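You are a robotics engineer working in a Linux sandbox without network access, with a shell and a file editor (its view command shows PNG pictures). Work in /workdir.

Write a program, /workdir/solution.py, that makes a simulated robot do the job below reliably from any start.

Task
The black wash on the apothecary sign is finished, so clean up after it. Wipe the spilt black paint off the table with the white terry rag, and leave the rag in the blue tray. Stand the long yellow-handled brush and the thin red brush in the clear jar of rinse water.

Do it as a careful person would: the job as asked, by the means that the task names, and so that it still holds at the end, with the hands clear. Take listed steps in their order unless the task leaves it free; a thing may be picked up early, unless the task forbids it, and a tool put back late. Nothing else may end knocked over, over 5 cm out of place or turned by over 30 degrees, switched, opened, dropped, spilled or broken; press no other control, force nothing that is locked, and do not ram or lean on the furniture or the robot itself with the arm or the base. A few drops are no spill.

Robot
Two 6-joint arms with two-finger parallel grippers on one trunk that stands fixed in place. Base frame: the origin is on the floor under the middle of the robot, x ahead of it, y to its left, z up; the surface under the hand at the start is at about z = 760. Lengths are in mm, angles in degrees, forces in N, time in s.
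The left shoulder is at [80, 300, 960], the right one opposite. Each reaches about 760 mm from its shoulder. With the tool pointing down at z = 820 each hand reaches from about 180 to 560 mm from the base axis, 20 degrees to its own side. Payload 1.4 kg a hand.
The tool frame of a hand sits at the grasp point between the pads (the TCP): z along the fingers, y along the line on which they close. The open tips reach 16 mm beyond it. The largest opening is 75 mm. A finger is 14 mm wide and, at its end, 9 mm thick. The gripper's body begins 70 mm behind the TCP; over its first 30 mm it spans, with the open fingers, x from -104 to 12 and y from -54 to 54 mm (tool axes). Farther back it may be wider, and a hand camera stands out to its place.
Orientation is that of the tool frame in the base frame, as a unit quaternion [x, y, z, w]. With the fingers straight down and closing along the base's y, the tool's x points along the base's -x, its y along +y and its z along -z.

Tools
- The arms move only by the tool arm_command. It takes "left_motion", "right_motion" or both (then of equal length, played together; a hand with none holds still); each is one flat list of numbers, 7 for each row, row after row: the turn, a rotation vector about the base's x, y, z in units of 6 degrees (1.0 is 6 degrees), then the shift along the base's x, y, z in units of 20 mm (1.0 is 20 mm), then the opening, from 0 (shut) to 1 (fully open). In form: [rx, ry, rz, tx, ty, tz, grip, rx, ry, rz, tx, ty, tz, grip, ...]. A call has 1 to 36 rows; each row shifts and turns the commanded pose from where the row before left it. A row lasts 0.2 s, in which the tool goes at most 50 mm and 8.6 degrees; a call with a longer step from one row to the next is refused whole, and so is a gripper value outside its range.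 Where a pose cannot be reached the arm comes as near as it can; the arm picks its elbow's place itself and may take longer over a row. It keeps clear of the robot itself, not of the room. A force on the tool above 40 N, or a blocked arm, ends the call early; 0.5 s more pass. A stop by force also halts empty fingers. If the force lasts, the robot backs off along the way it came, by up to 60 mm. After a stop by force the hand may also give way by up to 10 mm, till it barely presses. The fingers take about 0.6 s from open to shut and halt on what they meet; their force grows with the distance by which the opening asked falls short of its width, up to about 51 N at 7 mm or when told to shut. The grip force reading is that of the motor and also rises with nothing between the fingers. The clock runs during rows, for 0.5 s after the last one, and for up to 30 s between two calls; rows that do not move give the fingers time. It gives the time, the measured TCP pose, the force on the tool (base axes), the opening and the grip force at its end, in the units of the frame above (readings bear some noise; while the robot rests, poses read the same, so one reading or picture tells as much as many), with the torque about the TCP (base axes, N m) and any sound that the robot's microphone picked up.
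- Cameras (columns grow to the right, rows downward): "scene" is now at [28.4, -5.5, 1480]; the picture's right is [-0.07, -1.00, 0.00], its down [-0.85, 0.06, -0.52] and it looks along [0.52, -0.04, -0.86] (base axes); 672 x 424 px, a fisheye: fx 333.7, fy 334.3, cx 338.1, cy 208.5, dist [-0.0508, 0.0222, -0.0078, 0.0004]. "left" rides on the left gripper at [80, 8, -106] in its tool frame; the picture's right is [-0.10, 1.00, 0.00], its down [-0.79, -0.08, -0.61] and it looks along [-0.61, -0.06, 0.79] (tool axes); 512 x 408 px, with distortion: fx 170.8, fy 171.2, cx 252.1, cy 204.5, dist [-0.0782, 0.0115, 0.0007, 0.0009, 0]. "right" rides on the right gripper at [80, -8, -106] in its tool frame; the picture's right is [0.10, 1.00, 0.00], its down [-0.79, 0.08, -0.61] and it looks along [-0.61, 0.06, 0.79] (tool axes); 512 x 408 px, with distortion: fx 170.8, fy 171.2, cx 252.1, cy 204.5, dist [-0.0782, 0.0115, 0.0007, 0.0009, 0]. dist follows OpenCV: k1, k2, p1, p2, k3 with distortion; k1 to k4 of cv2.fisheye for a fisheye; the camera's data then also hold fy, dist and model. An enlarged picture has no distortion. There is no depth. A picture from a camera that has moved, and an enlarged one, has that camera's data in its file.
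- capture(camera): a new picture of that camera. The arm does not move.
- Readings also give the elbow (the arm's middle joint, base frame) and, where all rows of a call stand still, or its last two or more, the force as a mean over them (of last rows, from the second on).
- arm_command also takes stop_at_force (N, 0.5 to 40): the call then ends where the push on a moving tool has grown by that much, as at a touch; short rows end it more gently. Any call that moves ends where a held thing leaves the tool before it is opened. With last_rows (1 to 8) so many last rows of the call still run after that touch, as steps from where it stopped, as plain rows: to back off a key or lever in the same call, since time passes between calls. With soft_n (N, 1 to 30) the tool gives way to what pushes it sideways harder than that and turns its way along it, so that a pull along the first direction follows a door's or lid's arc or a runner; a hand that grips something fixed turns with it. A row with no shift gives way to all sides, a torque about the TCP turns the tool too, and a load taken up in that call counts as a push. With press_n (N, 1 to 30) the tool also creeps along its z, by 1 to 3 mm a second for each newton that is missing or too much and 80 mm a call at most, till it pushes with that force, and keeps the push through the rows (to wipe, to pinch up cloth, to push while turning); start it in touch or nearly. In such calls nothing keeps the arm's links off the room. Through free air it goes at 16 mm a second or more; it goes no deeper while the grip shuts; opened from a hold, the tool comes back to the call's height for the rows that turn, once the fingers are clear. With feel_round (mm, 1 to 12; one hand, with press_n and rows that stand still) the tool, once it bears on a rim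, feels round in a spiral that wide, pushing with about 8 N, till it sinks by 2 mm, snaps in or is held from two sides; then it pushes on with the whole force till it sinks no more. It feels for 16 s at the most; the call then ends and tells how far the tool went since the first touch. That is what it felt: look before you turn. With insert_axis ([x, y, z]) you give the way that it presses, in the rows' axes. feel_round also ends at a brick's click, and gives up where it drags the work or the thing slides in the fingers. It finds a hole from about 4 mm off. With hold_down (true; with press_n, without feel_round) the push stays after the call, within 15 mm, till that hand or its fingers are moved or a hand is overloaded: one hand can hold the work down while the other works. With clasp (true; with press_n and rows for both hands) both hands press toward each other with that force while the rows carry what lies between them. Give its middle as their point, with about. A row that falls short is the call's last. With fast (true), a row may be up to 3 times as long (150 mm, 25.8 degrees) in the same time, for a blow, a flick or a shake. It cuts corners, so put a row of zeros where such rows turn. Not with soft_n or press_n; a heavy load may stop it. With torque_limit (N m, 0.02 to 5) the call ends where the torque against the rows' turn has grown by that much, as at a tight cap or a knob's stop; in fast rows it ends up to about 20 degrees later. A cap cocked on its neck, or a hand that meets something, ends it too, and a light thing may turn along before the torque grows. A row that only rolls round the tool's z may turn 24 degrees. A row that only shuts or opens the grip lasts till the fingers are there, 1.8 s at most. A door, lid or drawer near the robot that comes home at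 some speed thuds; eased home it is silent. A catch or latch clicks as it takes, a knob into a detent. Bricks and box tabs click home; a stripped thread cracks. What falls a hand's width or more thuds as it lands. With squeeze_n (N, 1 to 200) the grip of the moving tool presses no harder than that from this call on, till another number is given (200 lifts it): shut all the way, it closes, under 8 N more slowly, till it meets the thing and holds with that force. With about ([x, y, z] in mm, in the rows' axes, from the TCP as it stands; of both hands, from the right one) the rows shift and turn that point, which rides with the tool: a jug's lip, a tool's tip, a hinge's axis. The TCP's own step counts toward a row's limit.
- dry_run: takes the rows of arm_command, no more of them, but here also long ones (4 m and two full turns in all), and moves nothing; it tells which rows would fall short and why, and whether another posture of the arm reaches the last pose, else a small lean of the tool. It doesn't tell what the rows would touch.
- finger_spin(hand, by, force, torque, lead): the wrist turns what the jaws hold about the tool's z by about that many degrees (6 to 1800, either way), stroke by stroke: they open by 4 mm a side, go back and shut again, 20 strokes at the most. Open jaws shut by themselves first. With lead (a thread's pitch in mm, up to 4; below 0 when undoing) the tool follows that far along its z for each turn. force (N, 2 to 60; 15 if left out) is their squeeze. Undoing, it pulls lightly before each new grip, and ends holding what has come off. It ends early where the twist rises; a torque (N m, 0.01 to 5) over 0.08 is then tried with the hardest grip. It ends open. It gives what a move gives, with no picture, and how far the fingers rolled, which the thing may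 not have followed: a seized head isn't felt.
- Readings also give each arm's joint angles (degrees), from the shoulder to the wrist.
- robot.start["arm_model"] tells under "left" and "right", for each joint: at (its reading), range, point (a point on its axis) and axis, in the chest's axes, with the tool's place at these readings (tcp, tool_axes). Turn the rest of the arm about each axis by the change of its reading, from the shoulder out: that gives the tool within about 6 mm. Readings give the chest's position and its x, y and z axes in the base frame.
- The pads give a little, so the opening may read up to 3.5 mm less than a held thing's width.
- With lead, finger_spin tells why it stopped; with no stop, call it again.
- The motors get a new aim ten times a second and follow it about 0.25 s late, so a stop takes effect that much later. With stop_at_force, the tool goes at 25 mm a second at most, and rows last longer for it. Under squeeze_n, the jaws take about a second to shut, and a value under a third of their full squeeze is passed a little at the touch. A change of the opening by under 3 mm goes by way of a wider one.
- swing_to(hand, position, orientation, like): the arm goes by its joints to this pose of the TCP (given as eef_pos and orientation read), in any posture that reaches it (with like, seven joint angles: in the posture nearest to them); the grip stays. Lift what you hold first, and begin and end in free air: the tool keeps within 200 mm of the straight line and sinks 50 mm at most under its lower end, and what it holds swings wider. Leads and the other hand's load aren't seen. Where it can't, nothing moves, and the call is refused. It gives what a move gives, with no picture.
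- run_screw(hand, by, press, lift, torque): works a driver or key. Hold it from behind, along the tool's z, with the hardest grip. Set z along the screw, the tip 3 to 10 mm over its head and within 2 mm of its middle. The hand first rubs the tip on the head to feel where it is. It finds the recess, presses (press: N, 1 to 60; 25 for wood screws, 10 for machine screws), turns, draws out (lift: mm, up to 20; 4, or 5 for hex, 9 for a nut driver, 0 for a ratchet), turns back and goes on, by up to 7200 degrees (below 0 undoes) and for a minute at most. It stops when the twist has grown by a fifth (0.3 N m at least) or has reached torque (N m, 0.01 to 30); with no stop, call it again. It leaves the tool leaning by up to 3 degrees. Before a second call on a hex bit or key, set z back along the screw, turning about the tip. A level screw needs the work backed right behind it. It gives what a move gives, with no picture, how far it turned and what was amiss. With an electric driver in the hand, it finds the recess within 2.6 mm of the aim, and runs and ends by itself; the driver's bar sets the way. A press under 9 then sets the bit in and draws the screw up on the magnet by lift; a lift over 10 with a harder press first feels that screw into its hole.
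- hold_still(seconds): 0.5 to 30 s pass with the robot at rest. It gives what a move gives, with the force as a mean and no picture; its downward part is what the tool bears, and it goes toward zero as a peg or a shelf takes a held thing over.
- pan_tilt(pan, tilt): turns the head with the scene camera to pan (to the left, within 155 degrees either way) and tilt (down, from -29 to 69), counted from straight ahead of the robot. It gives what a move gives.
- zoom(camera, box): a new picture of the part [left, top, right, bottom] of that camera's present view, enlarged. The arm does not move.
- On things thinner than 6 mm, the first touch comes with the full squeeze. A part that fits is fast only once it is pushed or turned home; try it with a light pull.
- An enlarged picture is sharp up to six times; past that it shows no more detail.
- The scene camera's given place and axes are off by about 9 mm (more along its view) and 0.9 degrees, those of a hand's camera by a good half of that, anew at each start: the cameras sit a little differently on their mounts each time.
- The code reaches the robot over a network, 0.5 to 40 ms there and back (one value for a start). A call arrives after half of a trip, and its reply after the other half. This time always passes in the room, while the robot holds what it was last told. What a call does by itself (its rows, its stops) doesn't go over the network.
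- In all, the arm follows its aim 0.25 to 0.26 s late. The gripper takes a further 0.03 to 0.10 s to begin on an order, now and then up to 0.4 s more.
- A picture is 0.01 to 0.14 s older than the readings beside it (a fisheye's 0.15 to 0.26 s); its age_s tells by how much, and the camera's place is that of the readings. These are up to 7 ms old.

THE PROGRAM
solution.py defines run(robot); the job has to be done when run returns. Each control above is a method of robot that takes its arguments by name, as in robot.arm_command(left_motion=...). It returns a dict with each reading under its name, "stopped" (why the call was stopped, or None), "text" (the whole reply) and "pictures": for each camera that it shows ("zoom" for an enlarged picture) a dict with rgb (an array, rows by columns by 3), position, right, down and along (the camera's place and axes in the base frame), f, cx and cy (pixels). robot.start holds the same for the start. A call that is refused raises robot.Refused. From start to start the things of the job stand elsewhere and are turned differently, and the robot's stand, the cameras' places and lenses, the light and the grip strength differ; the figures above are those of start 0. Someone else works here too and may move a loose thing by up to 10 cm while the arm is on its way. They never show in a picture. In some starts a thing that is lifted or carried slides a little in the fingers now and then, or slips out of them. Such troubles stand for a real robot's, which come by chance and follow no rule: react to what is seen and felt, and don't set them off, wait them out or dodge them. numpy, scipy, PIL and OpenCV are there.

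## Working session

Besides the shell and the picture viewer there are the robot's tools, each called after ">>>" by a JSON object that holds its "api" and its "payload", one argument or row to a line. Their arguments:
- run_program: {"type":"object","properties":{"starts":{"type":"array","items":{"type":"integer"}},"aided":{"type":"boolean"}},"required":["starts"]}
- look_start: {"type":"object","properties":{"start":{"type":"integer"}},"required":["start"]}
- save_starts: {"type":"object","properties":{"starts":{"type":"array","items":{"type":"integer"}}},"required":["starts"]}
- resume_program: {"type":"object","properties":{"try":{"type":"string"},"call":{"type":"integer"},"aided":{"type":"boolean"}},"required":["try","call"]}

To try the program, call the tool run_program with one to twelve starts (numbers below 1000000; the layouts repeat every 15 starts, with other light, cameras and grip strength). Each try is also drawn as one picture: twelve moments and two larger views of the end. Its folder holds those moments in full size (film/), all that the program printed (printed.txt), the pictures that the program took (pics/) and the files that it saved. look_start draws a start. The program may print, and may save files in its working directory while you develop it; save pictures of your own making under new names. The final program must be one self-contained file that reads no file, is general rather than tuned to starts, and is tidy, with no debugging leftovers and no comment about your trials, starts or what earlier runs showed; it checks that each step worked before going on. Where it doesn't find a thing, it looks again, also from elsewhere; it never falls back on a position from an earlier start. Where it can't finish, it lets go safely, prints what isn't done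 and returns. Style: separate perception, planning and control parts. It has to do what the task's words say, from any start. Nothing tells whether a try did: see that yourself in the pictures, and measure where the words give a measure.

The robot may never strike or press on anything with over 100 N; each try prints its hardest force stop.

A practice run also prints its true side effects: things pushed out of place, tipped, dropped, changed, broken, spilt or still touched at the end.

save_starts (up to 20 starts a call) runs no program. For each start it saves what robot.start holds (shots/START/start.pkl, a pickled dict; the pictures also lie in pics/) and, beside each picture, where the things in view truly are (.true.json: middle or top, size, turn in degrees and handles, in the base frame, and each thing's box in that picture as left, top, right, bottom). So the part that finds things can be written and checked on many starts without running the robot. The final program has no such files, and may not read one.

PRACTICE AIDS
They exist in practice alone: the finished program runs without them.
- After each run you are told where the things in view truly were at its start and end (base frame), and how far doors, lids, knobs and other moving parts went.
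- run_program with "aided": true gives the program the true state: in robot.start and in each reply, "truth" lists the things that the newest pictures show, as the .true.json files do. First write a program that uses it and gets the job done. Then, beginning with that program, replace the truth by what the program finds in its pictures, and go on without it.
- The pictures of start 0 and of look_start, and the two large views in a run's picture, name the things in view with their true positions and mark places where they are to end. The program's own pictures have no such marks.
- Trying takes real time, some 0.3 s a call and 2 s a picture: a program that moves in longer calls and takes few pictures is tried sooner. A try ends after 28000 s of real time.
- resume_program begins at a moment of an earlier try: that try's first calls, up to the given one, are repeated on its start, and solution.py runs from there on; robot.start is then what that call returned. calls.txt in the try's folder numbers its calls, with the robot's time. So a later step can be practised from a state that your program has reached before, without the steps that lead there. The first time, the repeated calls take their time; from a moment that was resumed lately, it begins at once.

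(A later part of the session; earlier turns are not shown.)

```bash
cd /workdir && cat brief.sh; cat dbg/log.py; for s in 28 33 36 53; do echo "=== $s"; grep -n -B28 -A3 "missed the red" runs/021_start$s/log.txt | cut -c1-260 | head -50; done
```

```text
#!/bin/bash
# brief log: steps, plans, contacts, setbacks
for d in "$@"; do echo "### $d"; grep -E '^==|^!!|STOPPED|lower|grip|let_go|has_moved -> True|find_(resid|carried|standing|rag_at)|plan_(pinch|brush|stow|lay)|Error|Traceback' $d/log.txt | grep -vE '^== (locate_jar|step_aside|look_at|hold_over|put_in)|NO_MOVE|rag_at_tray -> None' | sed -E 's/ F \[.*//; s/Stick\(tip [^>]*->/->/; s/ +/ /g' | cut -c1-170; done

# ---- development logging ----
import time as _time, pickle as _pickle, traceback as _tb
np.set_printoptions(precision=1, suppress=True, linewidth=200)
_LOG = open('log.txt', 'w')
def _log(*a):
    print(*a, file=_LOG); _LOG.flush()
_NAMES = ('terry rag', 'flat paint brush', 'detail brush', 'water jar', 'sorting tray')
class _Spy:
    def __init__(s, robot):
        s._r = robot; s.start = robot.start; s.Refused = robot.Refused; s.n = 0; s.last = {}; s.clock = 0
    def __getattr__(s, name):
        f = getattr(s._r, name)
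        def call(**k):
            r = f(**k); s.n += 1; s.clock = r.get('clock', s.clock)
            if name in ('capture', 'zoom'):
                _log(f'  #{s.n} {name} {k}')
            if r.get('stopped'): _log(f'  #{s.n} STOPPED', r['stopped'])
            for l in r['text'].split('\n'):
                if not l.startswith(('left', 'right', 'chest', 'head', 'clock')) and name == 'arm_command' and l.strip(): _log('     text:', l[:200])
            for t in r.get('truth', []) or []:
                if t['name'] in _NAMES and 'centre' in t:
                    d = {k: t[k] for k in t if k in ('centre', 'yaw', 'tilt', 'foot_top_z', 'corners', 'top_z')}
                    if s.last.get(t['name']) != d: _log('     truth', t['name'], d)
                    s.last[t['name']] = d
            s.reply = r
            return r
        return call
def _short(v):
    if isinstance(v, Move):
        if v.hand is None or not np.isfinite(v.cost): return 'NO_MOVE'
        return f'Move({v.hand} cost {v.cost:.2f} p {v.pose.p} q {inverse(v.hand, v.pose)})'
    if isinstance(v, Patch): return f'Patch({v.middle} az {azimuth(v.axis):.0f} n {len(v.points)})'
    if isinstance(v, Stick): return f'Stick(tip {v.tip} dir {v.pointing * 100} az {azimuth(v.pointing):.0f} scale {v.scale} match {v.match:.2f})'
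    if isinstance(v, Brush): return v.name
    if isinstance(v, Pose): return f'Pose({v.p})'
    if isinstance(v, Places): return f'Places({len(v.tips)})'
    if isinstance(v, (Picture, Table, Chart, Job, Eyes)): return '.'
    if isinstance(v, Arm): return v.hand
    if isinstance(v, np.ndarray): return str(v) if v.size < 8 else f'array{v.shape}'
    if isinstance(v, (list, tuple)): return '[' + ', '.join(_short(x) for x in v[:4]) + ']'
    return str(v)[:80]
_DEPTH = [0]
def _wrap(f, name):
    def g(*a, **k):
        _DEPTH[0] += 1
        try: r = f(*a, **k)
        finally: _DEPTH[0] -= 1
        if _DEPTH[0] == 0: _log('   ', name, *[_short(x) for x in a if isinstance(x, (Brush, Stick))], '->', _short(r))
        return r
    return g
for _n in list(globals()):
    if (_n.startswith(('find_', 'plan_', 'fit_')) or _n in ('has_moved', 'jar_guesses', 'resting_places')) and _n not in ('plan_withdrawal',): globals()[_n] = _wrap(globals()[_n], _n)
def _wrap_arm(name):
    f = getattr(Arm, name)
    def g(s, *a, **k):
        try: return_value = f(s, *a, **k)
        finally:
            r = getattr(s.robot, 'reply', {})
            _log(f'  #{s.robot.n} t={s.robot.clock:.0f} {s.hand} {name} at {s.pose.p} tipz {(s.pose.p + 16 * s.pose.R[:, 2])[2]:.1f} lag {s.pose.p - s.aim.p} {rotation_vector(s.pose.R @ s.aim.R.T)} w {s.width} F {r.get(s.hand + "_force")}')
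        return return_value
    setattr(Arm, name, g)
for _n in ('glide', 'travel', 'lower', 'grip', 'let_go'): _wrap_arm(_n)
def _wrap_job(name, Job):
    f = getattr(Job, name)
    def g(s, *a, **k):
        _log('==', name, *[_short(x) for x in a])
        try: return f(s, *a, **k)
        except Setback as e:
            _log('!! setback in', name, e); raise
    setattr(Job, name, g)
for _c in (Job, Lookout):
    for _n in [n for n in vars(_c) if not n.startswith('_') and callable(getattr(_c, n)) and n not in ('is_stowed', 'is_standing', 'busy_arm', 'approach', 'clear_view', 'take_stock', 'require', 'expect_unmoved', 'other_views')]: _wrap_job(_n, _c)
_run = run
def run(robot):
    spy = _Spy(robot)
    try: _run(spy)
    except Exception: _log(_tb.format_exc()); raise
    print('clock', spy.clock, 'calls', spy.n)
=== 28
239-  #114 zoom {'camera': 'scene', 'box': [95, 98, 354, 357]}
240-  #115 zoom {'camera': 'scene', 'box': [298, 93, 567, 362]}
241-== locate_jar [., .]
242-    jar_guesses -> [[ 489. -315.  760.], [ 723. -273.  760.], [ 690. -357.  760.]]
243-  #116 zoom {'camera': 'scene', 'box': [400, 140, 509, 249]}
244-    fit_jar -> [ 490. -316.  760.]
245-== look_into_jar . [yellow brush, red brush]
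246-    find_standing_brush yellow brush -> Stick(tip [ 442. -310.  765.] dir [-57.4   9.5 -81.4] az 171 scale 1.0 match 0.99)
247-    find_tray -> [[ 335.2 -193.5  760. ], [0. 1. 0.]]
248-    find_rag_at_tray -> Patch([ 335.5 -196.   760. ] az -9 n 3511)
249-    find_lying_brush yellow brush -> None
250-    find_lying_brush red brush -> Stick(tip [350.7 -27.5 763. ] dir [-91.4 -40.6  -0. ] az -156 scale 1.0 match 0.99)
251-== put_in_jar red brush
252-    plan_brush red brush Stick(tip [350.7 -27.5 763. ] dir [-91.4 -40.6  -0. ] az -156 scale 1.0 match 0.99) -> [Move(left cost 0.30 p [467.2  24.9 775.7] q [-32.2  58.   64.2  50.2   6.9 -55.9]), Move(left cost 2.47 p [405.1   4.9 775.8] q [-40.7  51.4  7
253-== take_brush red brush Move(left cost 0.30 p [467.2  24.9 775.7] q [-32.2  58.   64.2  50.2   6.9 -55.9])
254-    plan_route -> array(3, 6)
255-  #117 t=190 left travel at [455.1  24.9 834.2] tipz 818.5 lag [-2.4  1.7  4.3] [-0.3 -0.6 -0.2] w 33.4 F [-5.5, 3.3, -0.4]
256-  #118 capture {'camera': 'scene'}
257-    has_moved -> False
258-    has_moved -> False
259-  #119 capture {'camera': 'left'}
260-    find_brush_below red brush Stick(tip [350.7 -27.5 763. ] dir [-91.4 -40.6  -0. ] az -156 scale 1.0 match 0.99) -> Stick(tip [342.2 -36.6 763. ] dir [-91.2 -41.   -0. ] az -156 scale 1.0 match 1.00)
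261-== calibrate [467.5  24.4 763. ] [-8.8 -8.6  0. ]
262-     truth detail brush {'centre': [513.0, -18.0, 763.0], 'yaw': -153.0, 'tilt': 0, 'foot_top_z': [760.0, 766.0]}
263-  #120 t=191 left glide at [460.7  15.4 806.7] tipz 791.0 lag [ 2.3 -0.9 11. ] [-0.8 -1.3 -0.2] w 33.4 F [0.1, 0.4, 2.1]
264-  #124 t=194 left lower at [457.7  16.7 779. ] tipz 763.2 lag [-1.4  1.7 11.3] [-0.3 -0.4 -0.1] w 33.7 F [-6.6, 4.9, 2.9]
265-  #127 t=198 left let_go at [461.7  13.6 779.8] tipz 764.1 lag [ 2.6 -1.4  6.8] [-0.8 -1.4 -0.1] w 34.1 F [-0.9, 0.2, 2.1]
266-  #127 t=198 left grip at [461.7  13.6 779.8] tipz 764.1 lag [ 2.6 -1.4  6.8] [-0.8 -1.4 -0.1] w 34.1 F [-0.9, 0.2, 2.1]
267:!! setback in take_brush the fingers missed the red brush
268:!! setback in put_in_jar the fingers missed the red brush
269-== recover
270-  #128 t=201 left glide at [446.4  17.5 840.1] tipz 824.3 lag [-2.4  3.  -9.8] [ 0.6  0.5 -0.3] w 34.1 F [0.3, 0.5, -2.6]
271-  #129 capture {'camera': 'scene'}
=== 33
401-  #191 zoom {'camera': 'scene', 'box': [100, 99, 365, 364]}
402-  #192 zoom {'camera': 'scene', 'box': [308, 99, 574, 365]}
403-== locate_jar [., .]
404-    jar_guesses -> [[558.  36. 760.], [672. 297. 760.], [138. -30. 760.]]
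405-  #193 zoom {'camera': 'scene', 'box': [266, 119, 378, 231]}
406-    fit_jar -> [557.  35. 760.]
407-== look_into_jar . [yellow brush, red brush]
408-    find_standing_brush yellow brush -> Stick(tip [527.  71. 765.] dir [-41.4  39.4 -82. ] az 136 scale 1.0 match 0.96)
409-    find_tray -> [[353.8 107.8 760. ], [ 0.6 -0.8  0. ]]
410-    find_rag_at_tray -> Patch([349.4 109.  760. ] az 15 n 2469)
411-    find_lying_brush yellow brush -> Stick(tip [ 635.9 -255.   767. ] dir [ 91.8 -39.6   0. ] az -23 scale 0.96 match 0.92)
412-    find_lying_brush red brush -> Stick(tip [190.5 343.5 763. ] dir [-57.4 -81.9  -0. ] az -125 scale 0.98 match 1.00)
413-== put_in_jar red brush
414-    plan_brush red brush Stick(tip [190.5 343.5 763. ] dir [-57.4 -81.9  -0. ] az -125 scale 0.98 match 1.00) -> [Move(left cost 0.00 p [273.7 462.2 776. ] q [ 39.7  25.8 123.9  30.3   0.  -15.3]), None]
415-== take_brush red brush Move(left cost 0.00 p [273.7 462.2 776. ] q [ 39.7  25.8 123.9  30.3   0.  -15.3])
416-    plan_route -> array(2, 6)
417-  #194 t=296 left travel at [272.8 461.5 834.8] tipz 818.8 lag [-0.9 -0.7  3.8] [ 0.1 -0.6 -0.4] w 33.4 F [-0.4, 0.2, 1.9]
418-  #195 capture {'camera': 'scene'}
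419-    has_moved -> False
420-    has_moved -> False
421-  #196 capture {'camera': 'left'}
422-    find_brush_below red brush Stick(tip [190.5 343.5 763. ] dir [-57.4 -81.9  -0. ] az -125 scale 0.98 match 1.00) -> Stick(tip [193.1 356.5 763. ] dir [-55.5 -83.2  -0. ] az -124 scale 1.0 match 1.00)
423-== calibrate [273.7 462.2 763. ] [-0.1 14.9  0. ]
424-     truth detail brush {'centre': [309.0, 446.0, 763.0], 'yaw': -123.0, 'tilt': 0, 'foot_top_z': [760.0, 766.0]}
425-  #197 t=298 left glide at [273.4 476.6 800.3] tipz 784.3 lag [-0.2 -0.5  4.3] [ 0.3 -0.5 -0.2] w 33.4 F [0.9, 1.1, 1.5]
426-  #201 t=301 left lower at [274.6 478.2 776.9] tipz 760.9 lag [1.  1.2 8.9] [ 0.3 -0.8 -0.4] w 33.4 F [-0.7, -1.2, 7.3]
427-  #204 t=305 left let_go at [273.5 478.1 777.3] tipz 761.3 lag [-0.1  1.1  3.3] [ 0.4 -0.5 -0.4] w 34.0 F [-1.3, -0.7, 0.9]
428-  #204 t=305 left grip at [273.5 478.1 777.3] tipz 761.3 lag [-0.1  1.1  3.3] [ 0.4 -0.5 -0.4] w 34.0 F [-1.3, -0.7, 0.9]
429:!! setback in take_brush the fingers missed the red brush
430:!! setback in put_in_jar the fingers missed the red brush
431-== recover
432-  #205 t=307 left glide at [269.9 473.6 847.8] tipz 831.8 lag [-3.7 -3.5 -3.2] [-0.4  0.5  0. ] w 34.0 F [-0.4, 0.5, -1.9]
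433-  #206 capture {'camera': 'scene'}
=== 36
233-  #114 zoom {'camera': 'scene', 'box': [102, 88, 363, 349]}
234-  #115 zoom {'camera': 'scene', 'box': [307, 87, 570, 350]}
235-== locate_jar [., .]
236-    jar_guesses -> [[ 429. -207.  760.], [675.   0. 760.]]
237-  #116 zoom {'camera': 'scene', 'box': [368, 151, 477, 260]}
238-    fit_jar -> [ 435. -212.  760.]
239-== look_into_jar . [yellow brush, red brush]
240-    find_standing_brush yellow brush -> Stick(tip [ 393. -200.  765.] dir [-55.1   4.2 -83.4] az 176 scale 1.0 match 0.99)
241-    find_tray -> [[ 247.9 -184.9  760. ], [0. 1. 0.]]
242-    find_rag_at_tray -> Patch([ 229.7 -164.7  760. ] az 109 n 2918)
243-    find_lying_brush yellow brush -> None
244-    find_lying_brush red brush -> Stick(tip [365.6 340.4 763. ] dir [64.2 76.7  0. ] az 50 scale 1.04 match 0.98)
245-== put_in_jar red brush
246-    plan_brush red brush Stick(tip [365.6 340.4 763. ] dir [64.2 76.7  0. ] az 50 scale 1.04 match 0.98) -> [Move(left cost 0.37 p [273.  228.8 776. ] q [-29.9  11.5 145.7  25.2   0.4 100. ]), None]
247-== take_brush red brush Move(left cost 0.37 p [273.  228.8 776. ] q [-29.9  11.5 145.7  25.2   0.4 100. ])
248-    plan_route -> array(3, 6)
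249-  #117 t=199 left travel at [276.  225.1 834. ] tipz 818.0 lag [ 1.2 -2.1  3.1] [-0.1 -0.3  0.3] w 33.4 F [0.9, 0.6, 2.3]
250-  #118 capture {'camera': 'scene'}
251-    has_moved -> False
252-    has_moved -> False
253-  #119 capture {'camera': 'left'}
254-    find_brush_below red brush Stick(tip [365.6 340.4 763. ] dir [64.2 76.7  0. ] az 50 scale 1.04 match 0.98) -> Stick(tip [361.3 310.  763. ] dir [64.8 76.1  0. ] az 50 scale 1.0 match 0.99)
255-== calibrate [272.6 229.1 763. ] [ -5.3 -29.5   0. ]
256-     truth detail brush {'centre': [340.0, 174.0, 763.0], 'yaw': 56.0, 'tilt': 0, 'foot_top_z': [760.0, 766.0]}
257-  #120 t=201 left glide at [269.9 196.1 799.7] tipz 783.7 lag [ 2.1 -3.2  3.7] [-0.3 -0.5 -0.4] w 33.4 F [1.0, -0.8, 3.6]
258-  #124 t=204 left lower at [268.1 198.  777.4] tipz 761.4 lag [ 1.4 -5.1  9.4] [-0.1 -0.6  0.1] w 33.3 F [-1.9, 1.0, 12.1]
259-  #127 t=208 left let_go at [256.4 208.2 779.2] tipz 763.3 lag [-10.3   5.1   6. ] [2.4 1.9 0.2] w 33.2 F [-2.7, 1.5, 8.6]
260-  #127 t=208 left grip at [256.4 208.2 779.2] tipz 763.3 lag [-10.3   5.1   6. ] [2.4 1.9 0.2] w 33.2 F [-2.7, 1.5, 8.6]
261:!! setback in take_brush the fingers missed the red brush
262:!! setback in put_in_jar the fingers missed the red brush
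263-== recover
264-  #128 t=210 left glide at [267.5 197.3 848.2] tipz 832.2 lag [-2.1 -0.4 -2.7] [ 0.7  0.7 -0.2] w 34.0 F [0.3, 1.1, -2.3]
265-  #129 capture {'camera': 'scene'}
=== 53
241-  #117 zoom {'camera': 'scene', 'box': [108, 82, 373, 346]}
242-  #118 zoom {'camera': 'scene', 'box': [317, 84, 575, 343]}
243-== locate_jar [., .]
244-    jar_guesses -> [[ 480. -255.  760.], [ 714. -249.  760.], [711. -51. 760.]]
245-  #119 zoom {'camera': 'scene', 'box': [390, 129, 500, 239]}
246-    fit_jar -> [ 481. -256.  760.]
247-== look_into_jar . [yellow brush, red brush]
248-    find_standing_brush yellow brush -> Stick(tip [ 433. -268.  765.] dir [-54.7 -20.3 -81.2] az -160 scale 1.0 match 0.99)
249-    find_tray -> [[333.2 -34.8 760. ], [ 1.  -0.1  0. ]]
250-    find_rag_at_tray -> Patch([300.5 -11.2 760. ] az 21 n 3401)
251-    find_lying_brush yellow brush -> Stick(tip [ 597.9 -279.1  767. ] dir [-98.6  16.5  -0. ] az 170 scale 1.04 match 0.90)
252-    find_lying_brush red brush -> Stick(tip [405.4 290.8 763. ] dir [-74.8  66.3  -0. ] az 138 scale 1.02 match 0.99)
253-== put_in_jar red brush
254-    plan_brush red brush Stick(tip [405.4 290.8 763. ] dir [-74.8  66.3  -0. ] az 138 scale 1.02 match 0.99) -> [Move(left cost 0.08 p [512.2 196.1 775.8] q [-13.8  53.5  72.8  44.8  -4.6  27.4]), None]
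255-== take_brush red brush Move(left cost 0.08 p [512.2 196.1 775.8] q [-13.8  53.5  72.8  44.8  -4.6  27.4])
256-    plan_route -> array(3, 6)
257-  #120 t=190 left travel at [502.4 201.1 832.8] tipz 817.0 lag [-2.6 -1.3  2.9] [ 0.2 -0.1  0.1] w 34.1 F [-1.6, 0.9, 1.2]
258-  #121 capture {'camera': 'scene'}
259-    has_moved -> False
260-    has_moved -> False
261-  #122 capture {'camera': 'left'}
262-    find_brush_below red brush Stick(tip [405.4 290.8 763. ] dir [-74.8  66.3  -0. ] az 138 scale 1.02 match 0.99) -> Stick(tip [403.7 280.8 763. ] dir [-73.4  67.9  -0. ] az 137 scale 1.0 match 0.99)
263-== calibrate [512.2 196.1 763. ] [ -3.6 -12.2   0. ]
264-     truth detail brush {'centre': [480.0, 283.0, 763.0], 'yaw': 138.0, 'tilt': 0, 'foot_top_z': [760.0, 766.0]}
265-  #123 t=191 left glide at [509.8 184.4 801.2] tipz 785.5 lag [1.3 0.5 5.4] [-0.  -0.6 -0.1] w 34.1 F [-3.7, 1.1, 2.1]
266-  #128 t=195 left lower at [510.2 183.2 775.9] tipz 760.2 lag [ 3.9  0.1 15.1] [-0.1 -0.8 -0.3] w 33.7 F [2.0, -0.1, 5.2]
267-  #131 t=199 left let_go at [517.9 190.  777.1] tipz 761.4 lag [11.6  6.9 10.3] [ 1.6 -2.8  0.4] w 33.7 F [3.7, 2.0, 2.6]
268-  #131 t=199 left grip at [517.9 190.  777.1] tipz 761.4 lag [11.6  6.9 10.3] [ 1.6 -2.8  0.4] w 33.7 F [3.7, 2.0, 2.6]
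269:!! setback in take_brush the fingers missed the red brush
270:!! setback in put_in_jar the fingers missed the red brush
271-== recover
272-  #132 t=202 left glide at [497.2 191.5 841. ] tipz 825.2 lag [-4.3  1.1 -8.9] [0.8 1.3 0.2] w 34.0 F [-0.3, 0.0, -2.6]
273-  #133 capture {'camera': 'scene'}
```

```bash
cd /workdir && grep -l "missed the red" runs/020_*/printed.txt; python t35.py 'runs/021_*'
```

```text
021_start28  y r cost  0.45 z 969 gaps brush  99(# 0) jar  69(# 1) zaxis [ 77.  59. -26.] xz -96 lag [2. 2. 7.] jarerr [-4. 19.] c-jar [ 31.  -8. 167.] | tilt 0 moved 0 y 0 
021_start28  r r cost  0.79 z 930 gaps brush  28(# 1) jar  30(# 0) zaxis [ 63.  70. -34.] xz -94 lag [1. 3. 4.] jarerr [10. -6.] c-jar [ 16.  -2. 102.] | tilt 0 moved 0 y 11 
021_start29  y r cost  0.41 z 966 gaps brush  99(# 0) jar  65(# 1) zaxis [ 61.  73. -30.] xz -95 lag [1. 1. 3.] jarerr [19. -7.] c-jar [ 16.   2. 174.] | tilt 0 moved 0 y 0 
021_start29  r l cost  1.62 z 936 gaps brush  23(# 2) jar  32(#12) zaxis [ 11. -99.   5.] xz -99 lag [ 1.  5. 12.] jarerr [5. 7.] c-jar [ 24.  -6. 133.] | tilt 0 moved 0 y 0 
021_start33  y l cost  0.44 z 959 gaps brush  99(# 0) jar  50(#17) zaxis [ 30. -95.  -9.] xz -98 lag [-3. -3.  6.] jarerr [-2. -6.] c-jar [  9. -10. 184.] | tilt 0 moved 0 y 0 
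021_start33  r l cost  0.75 z 928 gaps brush  32(# 0) jar  29(# 0) zaxis [ 30. -95.  -8.] xz -99 lag [-1. -3.  7.] jarerr [-2. -6.] c-jar [  3.  -6. 112.] | tilt 0 moved 0 y 1 
021_start36  y r cost  0.48 z 971 gaps brush  99(# 0) jar  71(# 1) zaxis [ 62.  73. -30.] xz -95 lag [ 3.  0. 11.] jarerr [20.  4.] c-jar [ 23.   3. 168.] | tilt 0 moved 0 y 0 
021_start36  r l cost  1.60 z 919 gaps brush  11(# 2) jar  20(# 0) zaxis [-11. -99.  -5.] xz -100 lag [-2. -6.  8.] jarerr [ 5. -2.] c-jar [12. -4. 96.] | tilt 0 moved 1 y 3 
021_start42  y r cost  0.41 z 965 gaps brush  99(# 0) jar  63(# 1) zaxis [ 62.  73. -28.] xz -96 lag [ 0. -1.  4.] jarerr [24. 16.] c-jar [ 28.  -2. 168.] | tilt 0 moved 0 y 0 
021_start42  r r cost  1.13 z 920 gaps brush  31(# 8) jar  20(# 1) zaxis [ 79.  59. -14.] xz -99 lag [0. 1. 2.] jarerr [10. -4.] c-jar [ 17.  -5. 101.] | tilt 0 moved 0 y 2 
021_start45  y r cost  0.45 z 977 gaps brush  99(# 0) jar  75(# 1) zaxis [ 73.  58. -36.] xz -93 lag [0. 0. 2.] jarerr [21.  4.] c-jar [  9.   1. 181.] | tilt 0 moved 0 y 0 
021_start45  r l cost  2.19 z 939 gaps brush  12(# 4) jar  39(# 0) zaxis [  9. -99.  -9.] xz -99 lag [-4. -2.  7.] jarerr [-1.  1.] c-jar [ 16.  -4. 100.] | tilt 2 moved 3 y 8 <<<
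021_start46  y r cost  0.32 z 984 gaps brush  99(# 0) jar  70(#17) zaxis [ 75.  58. -30.] xz -95 lag [-4. -2.  7.] jarerr [ 2. -4.] c-jar [-43.  91. 145.] | tilt 0 moved 0 y 0 
021_start46  y r cost  0.50 z 982 gaps brush  99(# 0) jar  49(#17) zaxis [ 79.  59. -13.] xz -99 lag [ 3. -2.  1.] jarerr [ 2. -4.] c-jar [ 22.  -8. 169.] | tilt 0 moved 0 y 0 
021_start46  r l cost  2.34 z 917 gaps brush  16(# 0) jar  17(# 4) zaxis [ 11. -99.   2.] xz -99 lag [2. 2. 2.] jarerr [ 2. -4.] c-jar [  8.   0. 106.] | tilt 0 moved 1 y 11 
021_start47  y r cost  0.42 z 986 gaps brush  99(# 0) jar  63(#17) zaxis [ 63.  73. -26.] xz -96 lag [0. 0. 3.] jarerr [  4. -14.] c-jar [ 20.  -3. 169.] | tilt 0 moved 0 y 0 
021_start47  r r cost  0.78 z 927 gaps brush  32(# 9) jar  27(# 1) zaxis [ 63.  74. -23.] xz -97 lag [2. 1. 2.] jarerr [ -2. -10.] c-jar [ 11.  -2. 105.] | tilt 0 moved 0 y 4 
021_start49  y r cost  1.58 z 975 gaps brush  99(# 0) jar  34(#16) zaxis [ 42.  83. -38.] xz  91 lag [-0. -3.  2.] jarerr [  8. -14.] c-jar [ 12.  -7. 179.] | tilt 0 moved 0 y 0 
021_start49  r l cost  0.94 z 920 gaps brush  49(# 1) jar  20(# 0) zaxis [-32. -94. -15.] xz -99 lag [ 1.  0. 10.] jarerr [-4. -9.] c-jar [  2.   0. 116.] | tilt 0 moved 0 y 6 
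021_start52  y r cost  0.43 z 965 gaps brush  99(# 0) jar  63(#17) zaxis [ 76.  59. -28.] xz -96 lag [1. 0. 1.] jarerr [ 4. -3.] c-jar [ 15.  -4. 174.] | tilt 0 moved 0 y 0 
021_start52  r l cost  1.65 z 924 gaps brush  17(# 4) jar  26(# 0) zaxis [-31. -95. -10.] xz -99 lag [ 2. -2. 10.] jarerr [-2. -1.] c-jar [  6.  -8. 101.] | tilt 0 moved 0 y 3 
021_start53  y r cost  0.39 z 960 gaps brush  99(# 0) jar  59(# 1) zaxis [ 61.  73. -31.] xz -95 lag [1. 0. 2.] jarerr [ 30. -11.] c-jar [ 11.   3. 181.] | tilt 0 moved 0 y 0 
021_start53  r l cost  2.16 z 921 gaps brush   7(# 2) jar  20(# 4) zaxis [ 11. -99.   4.] xz -99 lag [-1.  1. 13.] jarerr [1. 4.] c-jar [  6.   5. 136.] | tilt 0 moved 0 y 19 
021_start54  y r cost  0.45 z 963 gaps brush  99(# 0) jar  47(#17) zaxis [ 63.  74. -24.] xz -97 lag [1. 0. 2.] jarerr [-10.  -7.] c-jar [ 19.   2. 175.] | tilt 0 moved 0 y 0 
021_start54  r r cost  1.67 z 917 gaps brush  26(# 1) jar  18(# 1) zaxis [66. 75. -5.] xz -99 lag [ 2.  2. -0.] jarerr [-1. -1.] c-jar [  5.  -3. 107.] | tilt 0 moved 0 y 8 
```

```bash
cd /workdir && cat parts/p3_planning.py
```

```text
# ======================================================================================
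# Planning: hand poses and routes that keep clear of what is on the table
# ======================================================================================

CLUTTER_HEIGHT = 45.0
BRUSH_OPENING, RAG_OPENING, RAG_RELEASE = 34.0, 66.0, 48.0
RAG_LOAD = np.array([[0.0, 0.0, 45.0, 55.0]])
ENTRY_HEIGHT = JAR_HEIGHT + 50.0
# What laying a brush down and taking it anew costs over the poses that it needs, and a cost not worth trying.
RELAY_COST, HOPELESS = 1.5, 25.0

# The hand goes to hover first, and from there in a straight line to pose.
Move = namedtuple("Move", "hand hover pose cost")
NO_MOVE = Move(None, None, None, np.inf)
# Ways for a brush to lie on the table, and the cost of getting it from there into the jar.
Places = namedtuple("Places", "tips pointing cost")


def parked(hand):
    return np.array([85.0 * SIDE[hand], 10.0, 100.0, 62.0, 0.0, 0.0])


def shortfall(value, least, wanted):
    """A cost that is 0 from the wanted value up, 1 at the least one, and endless below."""
    return np.where(value < least, np.inf, ramp(value, wanted, least) ** 2)


def cheapest(hand, hover, pose, cost):
    i = np.argmin(cost)
    return Move(hand, Pose(hover.p[i], hover.R[i]), Pose(pose.p[i], pose.R[i]), cost[i])


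def displaced(move, shift):
    return move._replace(hover=shifted(move.hover, shift), pose=shifted(move.pose, shift))


def brush_load(brush, held):
    """Balls along a brush that is given in the tool frame."""
    centres = brush_points(brush, held)
    return np.c_[centres, np.full(len(centres), 8.0)]


class Table:
    """What is known of the table and the things on it, and how far balls in space are from them."""

    def __init__(self):
        self.eye = self.ground = self.spill = None
        self.mishaps = []  # hands and their joint angles where something went wrong, to be tried otherwise
        self.forget()

    def forget(self):
        """Drop what is known of the things that can move."""
        self.jar = self.tray = self.rag = None
        self.lying, self.standing = {}, {}

    def set_jar(self, jar):
        """The brushes that stand in the jar go with it."""
        self.standing = {brush: stick._replace(tip=stick.tip + jar - self.jar) for brush, stick in self.standing.items()}
        self.jar = jar

    def knows(self, thing):
        if isinstance(thing, Brush):
            return thing in self.lying or thing in self.standing
        return getattr(self, thing) is not None

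    def jar_gap(self, centres, radii):
        if self.jar is None:
            return np.full(centres.shape[:-1], np.inf)
        beside = np.linalg.norm(centres[..., :2] - self.jar[:2], axis=-1) - JAR_RADIUS
        above = centres[..., 2] - TABLE_Z - JAR_HEIGHT
        return np.hypot(np.maximum(beside, 0), np.maximum(above, 0)) + np.minimum(np.maximum(beside, above), 0) - radii

    def tray_gap(self, centres, radii):
        if self.tray is None:
            return np.full(centres.shape[:-1], np.inf)
        above = np.maximum(centres[..., 2] - TABLE_Z - TRAY_HEIGHT, 0)
        return np.hypot(beyond_walls(self.tray, centres), above) - radii

    def brush_gap(self, centres, radii):
        gaps = [segment_distance(centres, *brush_points(*item)[[0, -1]]) - 7 for item in self.standing.items()]
        return np.min(gaps + [np.full(centres.shape[:-1], np.inf)], axis=0) - radii

    def clutter_gap(self, centres, radii):
        beside = 0.0 if self.ground is None else self.ground.chart.read(self.ground.room, centres)
        return np.hypot(beside, np.maximum(centres[..., 2] - TABLE_Z - CLUTTER_HEIGHT, 0)) - radii

    def overhang(self, points):
        """How far the points are from lying well over the table."""
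        return np.maximum(50 - self.ground.chart.read(self.ground.inland, points), 0)

    def sight_gap(self, centres, radii, points):
        """For each of the points, how far the balls are from hiding it."""
        return np.array([(segment_distance(centres, self.eye, point) - radii).min(-1) for point in points])


def body_gap(hand, centres, radii):
    """The distance to the robot's own shoulder plate, its mast and the other arm's shoulder."""
    plate = np.linalg.norm(np.maximum(np.abs(centres - [0, 0, 900]) - [145, 405, 25], 0), axis=-1)
    plate = np.where(np.linalg.norm(centres - arm_base(hand), axis=-1) < 130, np.inf, plate)
    mast = segment_distance(centres, 900 * UP, 1500 * UP) - 50
    other = arm_base(hand) * [1, -1, 1]
    shoulder = segment_distance(centres, other, other + 260 * UP) - 70
    return np.minimum(plate, np.minimum(mast, shoulder)) - radii


def free_air(table, hand, centres, radii):
    """The least distance of the balls from anything that they could strike on their way."""
    gaps = [table.jar_gap(centres, radii), table.brush_gap(centres, radii), body_gap(hand, centres, radii),
            centres[..., 2] - TABLE_Z - CLUTTER_HEIGHT - radii]
    return np.min(gaps, axis=0).min(-1)


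def pose_cost(table, hand, poses, opening, load=None, touching=False, at_jar=False, sight=()):
    """How awkward each of the poses is; endless where the arm can't take it or would strike something."""
    q = inverse(hand, poses)
    cost = shortfall(joint_margin(q), 0, 16)
    usable = np.isfinite(cost)
    if not usable.any():
        return cost
    centres, radii = arm_balls(hand, q[usable], opening)
    height = (centres[..., 2] - TABLE_Z - radii)[:, FINGER_BALLS if touching else 0:]
    penalty = shortfall(height.min(1), 8, 35) + shortfall(body_gap(hand, centres, radii).min(1), 5, 40)
    penalty += 2 * shortfall(table.jar_gap(centres, radii).min(1), *((6, 25) if at_jar else (14, 50)))
    penalty += shortfall(table.brush_gap(centres, radii).min(1), 4, 36)
    penalty += shortfall(table.tray_gap(centres, radii).min(1), 2, 20)
    penalty += 1.5 * ramp(table.clutter_gap(centres, radii).min(1), 25, -10) ** 2
    for q_then in (q_then for hand_then, q_then in table.mishaps if hand_then == hand):
        penalty += ramp(np.abs(q[usable] - q_then).max(1), 14, 6)
    if len(sight):
        penalty += 3 * ramp(table.sight_gap(centres, radii, sight).min(0), 35, -10) ** 2
    if load is not None:
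        centres, radii = place_balls(Pose(poses.p[usable], poses.R[usable]), load)
        penalty += 0.5 * ramp(table.brush_gap(centres, radii).min(1), 20, -10) ** 2
        if not at_jar:
            penalty += shortfall(table.jar_gap(centres, radii).min(1), -8, 20)
    cost[usable] += penalty
    return cost


def plan_route(table, hand, start, goal, opening, load):
    """Corners in joint space between which the arm and its load stay clear; None if there are none."""

    def balls_and_gap(q):
        centres, radii = arm_balls(hand, q, opening, load)
        return centres, free_air(table, hand, centres, radii)

    end_balls, end_gaps = balls_and_gap(np.array([start, goal]))

    def judge(routes):
        share = np.linspace(0, 1, 24)[:, None]
        q = (routes[:, :-1, None] * (1 - share) + routes[:, 1:, None] * share).reshape(len(routes), -1, 6)
        centres, gap = balls_and_gap(q)
        wanted = np.full(gap.shape, 40.0)
        for balls, end_gap in zip(end_balls, end_gaps):
            wanted = np.minimum(wanted, end_gap - 2 + 0.25 * np.linalg.norm(centres - balls, axis=-1).max(-1))
        cost = np.linalg.norm(np.diff(centres, axis=1), axis=-1).max(-1).sum(1)
        if load is not None:
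            cost += 10 * table.overhang(centres[:, :, -len(load):].mean(2)).mean(1)
        lack = np.maximum(wanted - gap, 0).max(1)
        best = np.argmin(cost + 60 * lack)
        return routes[best], lack[best]

    best, lack = judge(np.array([[start, goal]]))
    random = np.random.default_rng(0)
    for corners, spread in ((1, 8), (1, 20), (2, 15), (2, 30), (2, 50)):
        if lack < 3:
            break
        share = np.sort(random.uniform(0, 1, (200, corners, 1)), axis=1)
        between = start + share * (goal - start) + random.normal(0, spread, (200, corners, 6))
        routes = np.concatenate([np.tile(start, (200, 1, 1)), np.clip(between, JOINT_LOW + 4, JOINT_HIGH - 4),
                                 np.tile(goal, (200, 1, 1))], axis=1)
        best, lack = min((best, lack), judge(routes), key=lambda judged: judged[1])
    return best if lack < 22 else None


def plan_wait(table, hand, q, opening, load, sight):
    """Joint angles at which the arm keeps its load over the table but hides few of the points."""
    base, raised = combinations(np.arange(-70, 71, 7), (0, 8, 16, 24))
    options = np.tile(q, (len(base), 1))
    options[:, 0], options[:, 1] = base, np.maximum(q[1] - raised, JOINT_LOW[1] + 4)
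    centres, radii = arm_balls(hand, options, opening, load)
    cost = 8 * ramp(free_air(table, hand, centres, radii), 35, -30)
    cost += 6 * np.mean(ramp(table.sight_gap(centres, radii, sight), 80, -10) ** 2, axis=0)
    cost += table.overhang(centres[:, -len(load):].mean(1)) / 25 + np.abs(options - q).sum(1) / 300
    return options[np.argmin(cost)]


def plan_lookouts(table, hand):
    """Joint angles at which the hand's camera looks down on the table from free air."""
    options = np.array([[base, 0.0, 92.0, 80.0, 0.0, 0.0] for base in SIDE[hand] * np.array([20, -35])])
    return options[free_air(table, hand, *arm_balls(hand, options, FULL_OPENING)) > 30]


def hand_down(facing, tilt, side=0.0):
    """Orientations with the fingers down, tipped toward the level direction facing and then about it."""
    z = -UP * np.cos(np.radians(tilt))[..., None] + facing * np.sin(np.radians(tilt))[..., None]
    y = np.cross(UP, facing) + 0 * z
    return turn(facing + 0 * z, side + 0 * tilt) @ np.stack([np.cross(y, z), y, z], -1)


def fingertips_at(points, R):
    return Pose(points - FINGER_TIP * R[..., 2], R)


def backed_off(poses, distance):
    return Pose(poses.p - distance * poses.R[..., 2], poses.R)


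def plan_pinch(table, hand):
    """Where to pinch the rag: near its middle and, if it lies spread out, with the fingers closing along it."""
    rag, steps = table.rag, np.arange(-24, 25, 12)
    sides = np.array([rag.axis, np.cross(UP, rag.axis)])
    spread_out = ramp(np.divide(*np.std(rag.points @ sides.T, axis=0)), 1.15, 1.6)
    facing, tilt, along, across = combinations(np.arange(0, 360, 10), np.arange(-16, 45, 4), steps, steps)
    R = hand_down(heading(azimuth(rag.axis) + facing), tilt)
    poses = fingertips_at(rag.middle + np.c_[along, across] @ sides + 6 * UP, R)
    hovers = backed_off(poses, 110)
    cost = (tilt / 60) ** 2 + (along ** 2 + across ** 2) / 22 ** 2
    cost += spread_out * (4 * np.cos(np.radians(facing)) ** 2 + (along / 18) ** 2)
    cost += 6 * ramp(table.tray_gap(*place_balls(poses, hand_balls(hand, RAG_OPENING))).min(1), 24, 4) ** 2
    cost += pose_cost(table, hand, poses, RAG_OPENING, touching=True) + pose_cost(table, hand, hovers, RAG_OPENING) / 2
    return cheapest(hand, hovers, poses, cost)


def rag_in_hand(rag, pose):
    """Where the middle of the rag will hang, in the tool frame, once it is pinched from this pose."""
    return (rag.middle - 14 * UP - pose.p) @ pose.R * [1, 0, 1]


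def plan_wipe(table, hand):
    """A Move that sets the rag on the middle of the spill, with room for strokes all round."""
    facing, tilt = combinations(np.arange(-180, 180, 10), np.arange(0, 46, 4))
    poses = fingertips_at(table.spill.middle + 10 * UP, hand_down(heading(facing), tilt))
    hovers = backed_off(shifted(poses, 30 * UP), 80)
    cost = (tilt / 50) ** 2 + pose_cost(table, hand, hovers, 10.0, RAG_LOAD) / 2
    for shift in 45 * heading(np.arange(0, 360, 45.0)):
        cost += pose_cost(table, hand, shifted(poses, shift), 10.0, RAG_LOAD, touching=True) / 4
    return cheapest(hand, hovers, poses, cost)


def plan_zigzag(table, stain, way, margin):
    """The corners of strokes over the stain and a margin round it; they stop short of other things."""
    sides = np.array([way, np.cross(UP, way)])
    half = np.minimum(np.abs((stain.points - stain.middle) @ sides.T).max(0) + margin, 50) + (6, 0)
    lanes = np.linspace(-1, 1, int(half[1] / 3.5) + 2)
    ends = half * np.c_[(-1) ** np.arange(len(lanes)) * np.sqrt(1 - 0.6 * lanes ** 2), lanes] @ sides
    points = stain.middle + np.linspace(0.05, 1, 20)[:, None, None] * ends
    room = np.minimum(table.ground.chart.read(table.ground.room, points) + 15, table.tray_gap(points, 0))
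    return stain.middle + ends * np.cumprod(room > min(40, room[0].min() - 8), axis=0).mean(0)[:, None]


def plan_strokes(table, stain, rounds_done):
    """Two zigzags, as shifts from the spill's middle: a close one to take up the paint, and a wider one across it.

    Paint left on one side of the spill shows that the hand works off to the other, so they move toward that side.
    """
    origin = table.spill.middle - min(0.3 + 0.4 * rounds_done, 1.4) * (stain.middle - table.spill.middle)
    margin = 14.0 + 4 * rounds_done
    return [plan_zigzag(table, stain, stain.axis, margin - 8) - origin,
            plan_zigzag(table, stain, np.cross(UP, stain.axis), margin) - origin]


def plan_stow(table, hand, middle):
    """Where to set the rag, its middle given in the tool frame, in the tray; its halves fall along the tray."""
    half_turn, twist, tilt = combinations((90, 270), np.arange(-90, 90, 7.5), np.arange(-20, 46, 3))
    R = hand_down(heading(azimuth(table.tray.axis) + half_turn + twist), tilt)
    poses = fingertips_at(table.tray.middle - (R @ (middle - FINGER_TIP * UP)) * [1, 1, 0] + 32 * UP, R)
    hovers = shifted(poses, 100 * UP)
    cost = 1.5 * np.sin(np.radians(twist)) ** 2 + (tilt / 40) ** 2
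    cost += pose_cost(table, hand, poses, RAG_RELEASE, touching=True) + pose_cost(table, hand, hovers, 10.0, RAG_LOAD)
    return cheapest(hand, hovers, poses, cost)


def grasp_poses(tips, pointing, hold, flip, tilt, side):
    """Poses astride lying brushes, so far from their tips, with the fingertips on the table.

    The fingers are tipped toward the bristles by tilt and across the brush by side. The hand's camera is over
    the handle's end where flip is 1, and over the bristles where it is -1.
    """
    R = hand_down(flip * pointing, flip * tilt + 0 * side, side)
    places = tips - hold * pointing + 0 * R[..., 2]
    return fingertips_at(places + (places[:, 2:] - TABLE_Z) / -R[:, 2, 2:] * R[..., 2], R)


def plan_grasps(table, brush, stick):
    """The ways of taking the lying brush, the easiest first."""
    side, moves = np.linspace(-brush.side_tilt, brush.side_tilt, 9), []
    for hand, hold, flip, tilt in product(HANDS, brush.holds, (1, -1), brush.tilts):
        poses = grasp_poses(stick.tip, stick.pointing, hold, flip, tilt, side)
        hovers = backed_off(poses, 55)
        cost = 1.5 * (side / brush.side_tilt) ** 2 + (tilt / 35) ** 2 + ((hold - brush.holds[0]) / 60) ** 2
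        # The elbow is to keep some reach in reserve for what the hand's camera finds.
        cost += 2 * ramp(inverse(hand, poses, stretch=True)[:, 2], 72, 28) ** 2
        cost += pose_cost(table, hand, poses, BRUSH_OPENING, touching=True)
        moves.append(cheapest(hand, hovers, poses, cost + pose_cost(table, hand, hovers, BRUSH_OPENING) / 2))
    return sorted((move for move in moves if move.cost < HOPELESS), key=lambda move: move.cost)


def plan_stand(table, hand, brush, held, now=None):
    """How to lower a brush, given in the tool frame, through the jar's mouth to its floor."""
    spin, lean, veer, drop = combinations(np.arange(0, 360, 12), (8, 14), (-90, -45, 0, 45, 90, 180), brush.drops)
    way = heading(spin + veer)
    pointing = -UP * np.cos(np.radians(lean))[:, None] - way * np.sin(np.radians(lean))[:, None]

    def frame(first, second):
        second = unit(second - dot(first, second)[..., None] * first)
        return np.stack([first, second, np.cross(first, second)], -1)

    R = frame(pointing, heading(spin)) @ frame(held.pointing, UP).T
    foot = table.jar + (JAR_FLOOR + drop)[:, None] * UP - way * (55 * np.tan(np.radians(lean)))[:, None]
    poses = Pose(foot - R @ held.tip, R)
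    hovers = Pose(table.jar + ENTRY_HEIGHT * UP - R @ held.tip, R)
    sight = [table.jar + (ENTRY_HEIGHT + height) * UP for height in (0, 50, 100)]
    load = brush_load(brush, held)
    cost = ((drop - brush.drops[0]) / 16) ** 2 + (veer / 180) ** 2 + 0.2 * (lean / 14) ** 2
    # Seen from the side, the hand hides little and any pivoting of the brush shows.
    away = unit((table.jar - table.eye) * [1, 1, 0])
    cost += 1.2 * (heading(spin) @ away) ** 2
    if not table.standing:
        # The first brush is to lean away from the robot, out of the way of the hand that brings the second.
        cost += 0.8 * (1 - way @ away)
    if now is not None:
        cost += np.linalg.norm(rotation_vector(R @ now.R.T), axis=-1) / 30
    cost += pose_cost(table, hand, poses, brush.release, load, at_jar=True)
    cost += pose_cost(table, hand, hovers, 10.0, load, at_jar=True, sight=sight)
    cost += pose_cost(table, hand, plan_withdrawal(poses), brush.release, at_jar=True) / 2
    return cheapest(hand, hovers, poses, cost)


def plan_withdrawal(poses):
    return shifted(backed_off(poses, 65), 20 * UP)


def resting_places(table, brush):
    """Where the brush could lie in plain view on the bare table."""
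    x, y, bearing = combinations(np.arange(260, 601, 30), np.arange(-480, 481, 30), np.arange(0, 360, 15))
    pointing = heading(bearing)
    tips = np.c_[x, y, np.full(len(x), TABLE_Z + brush.lying_height)] + 0.5 * brush.length * pointing
    points = tips[:, None] - np.linspace(0, brush.length, 12)[:, None] * pointing[:, None]
    rooms = [table.ground.chart.read(room, points) for room in (table.ground.room, table.ground.inland)]
    rooms += [table.jar_gap(points + share * (table.eye - points), 0) for share in (0, 0.08, 0.16)]
    rooms += [segment_distance(points, *brush_points(other, stick)[[0, -1]]) - 15
              for other, stick in table.lying.items() if other is not brush]
    if table.rag is not None:
        rooms.append(np.linalg.norm(points - table.rag.middle, axis=-1) - 90)
    cost = shortfall(np.min(rooms, axis=0).min(1), 18, 55)
    tips, pointing, cost = (values[np.isfinite(cost)] for values in (tips, pointing, cost))
    onward = np.full(len(tips), HOPELESS)
    for hand, flip, tilt in product(HANDS, (1, -1), (0, 12)) if table.jar is not None and len(tips) else ():
        poses = grasp_poses(tips, pointing, brush.holds[0], flip, tilt, np.zeros(len(tips)))
        held = in_tool_frame(Stick(tips[0], pointing[0], 1.0, 1.0), Pose(poses.p[0], poses.R[0]))
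        grasp = pose_cost(table, hand, poses, BRUSH_OPENING, touching=True)
        grasp += pose_cost(table, hand, backed_off(poses, 55), BRUSH_OPENING) / 2 + (tilt / 35) ** 2
        onward = np.minimum(onward, grasp + plan_stand(table, hand, brush, held).cost)
    return Places(tips, pointing, cost + onward + RELAY_COST)


def plan_lay(table, hand, brush, held, places):
    """How to lay a brush, given in the tool frame, on the best of the places."""
    if not len(places.tips):
        return NO_MOVE
    flip, tilt = -np.sign(held.pointing[0]), np.degrees(np.arcsin(held.pointing[2]))
    poses = grasp_poses(places.tips, places.pointing, dot(held.tip, held.pointing), flip, tilt, 0 * places.cost)
    hovers = shifted(poses, 70 * UP)
    cost = places.cost + pose_cost(table, hand, poses, BRUSH_OPENING, touching=True)
    return cheapest(hand, hovers, poses, cost + pose_cost(table, hand, hovers, 10.0, brush_load(brush, held)) / 2)


def plan_brush(table, brush, stick):
    """The grasp that gets a lying brush into the jar most easily, and where to lay it down first, if need be."""
    grasps = plan_grasps(table, brush, stick)
    best, relay, least = NO_MOVE, None, HOPELESS
    for grasp in grasps:
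        if grasp.cost < least:
            cost = grasp.cost + plan_stand(table, grasp.hand, brush, in_tool_frame(stick, grasp.pose)).cost
            if cost < least:
                best, least = grasp, cost
    if grasps and grasps[0].cost + RELAY_COST < least:
        places = resting_places(table, brush)
        for grasp in grasps[:12]:
            lay = plan_lay(table, grasp.hand, brush, in_tool_frame(stick, grasp.pose), places)
            if grasp.cost + lay.cost < least:
                best, relay, least = grasp, lay, grasp.cost + lay.cost
    return best, relay
```

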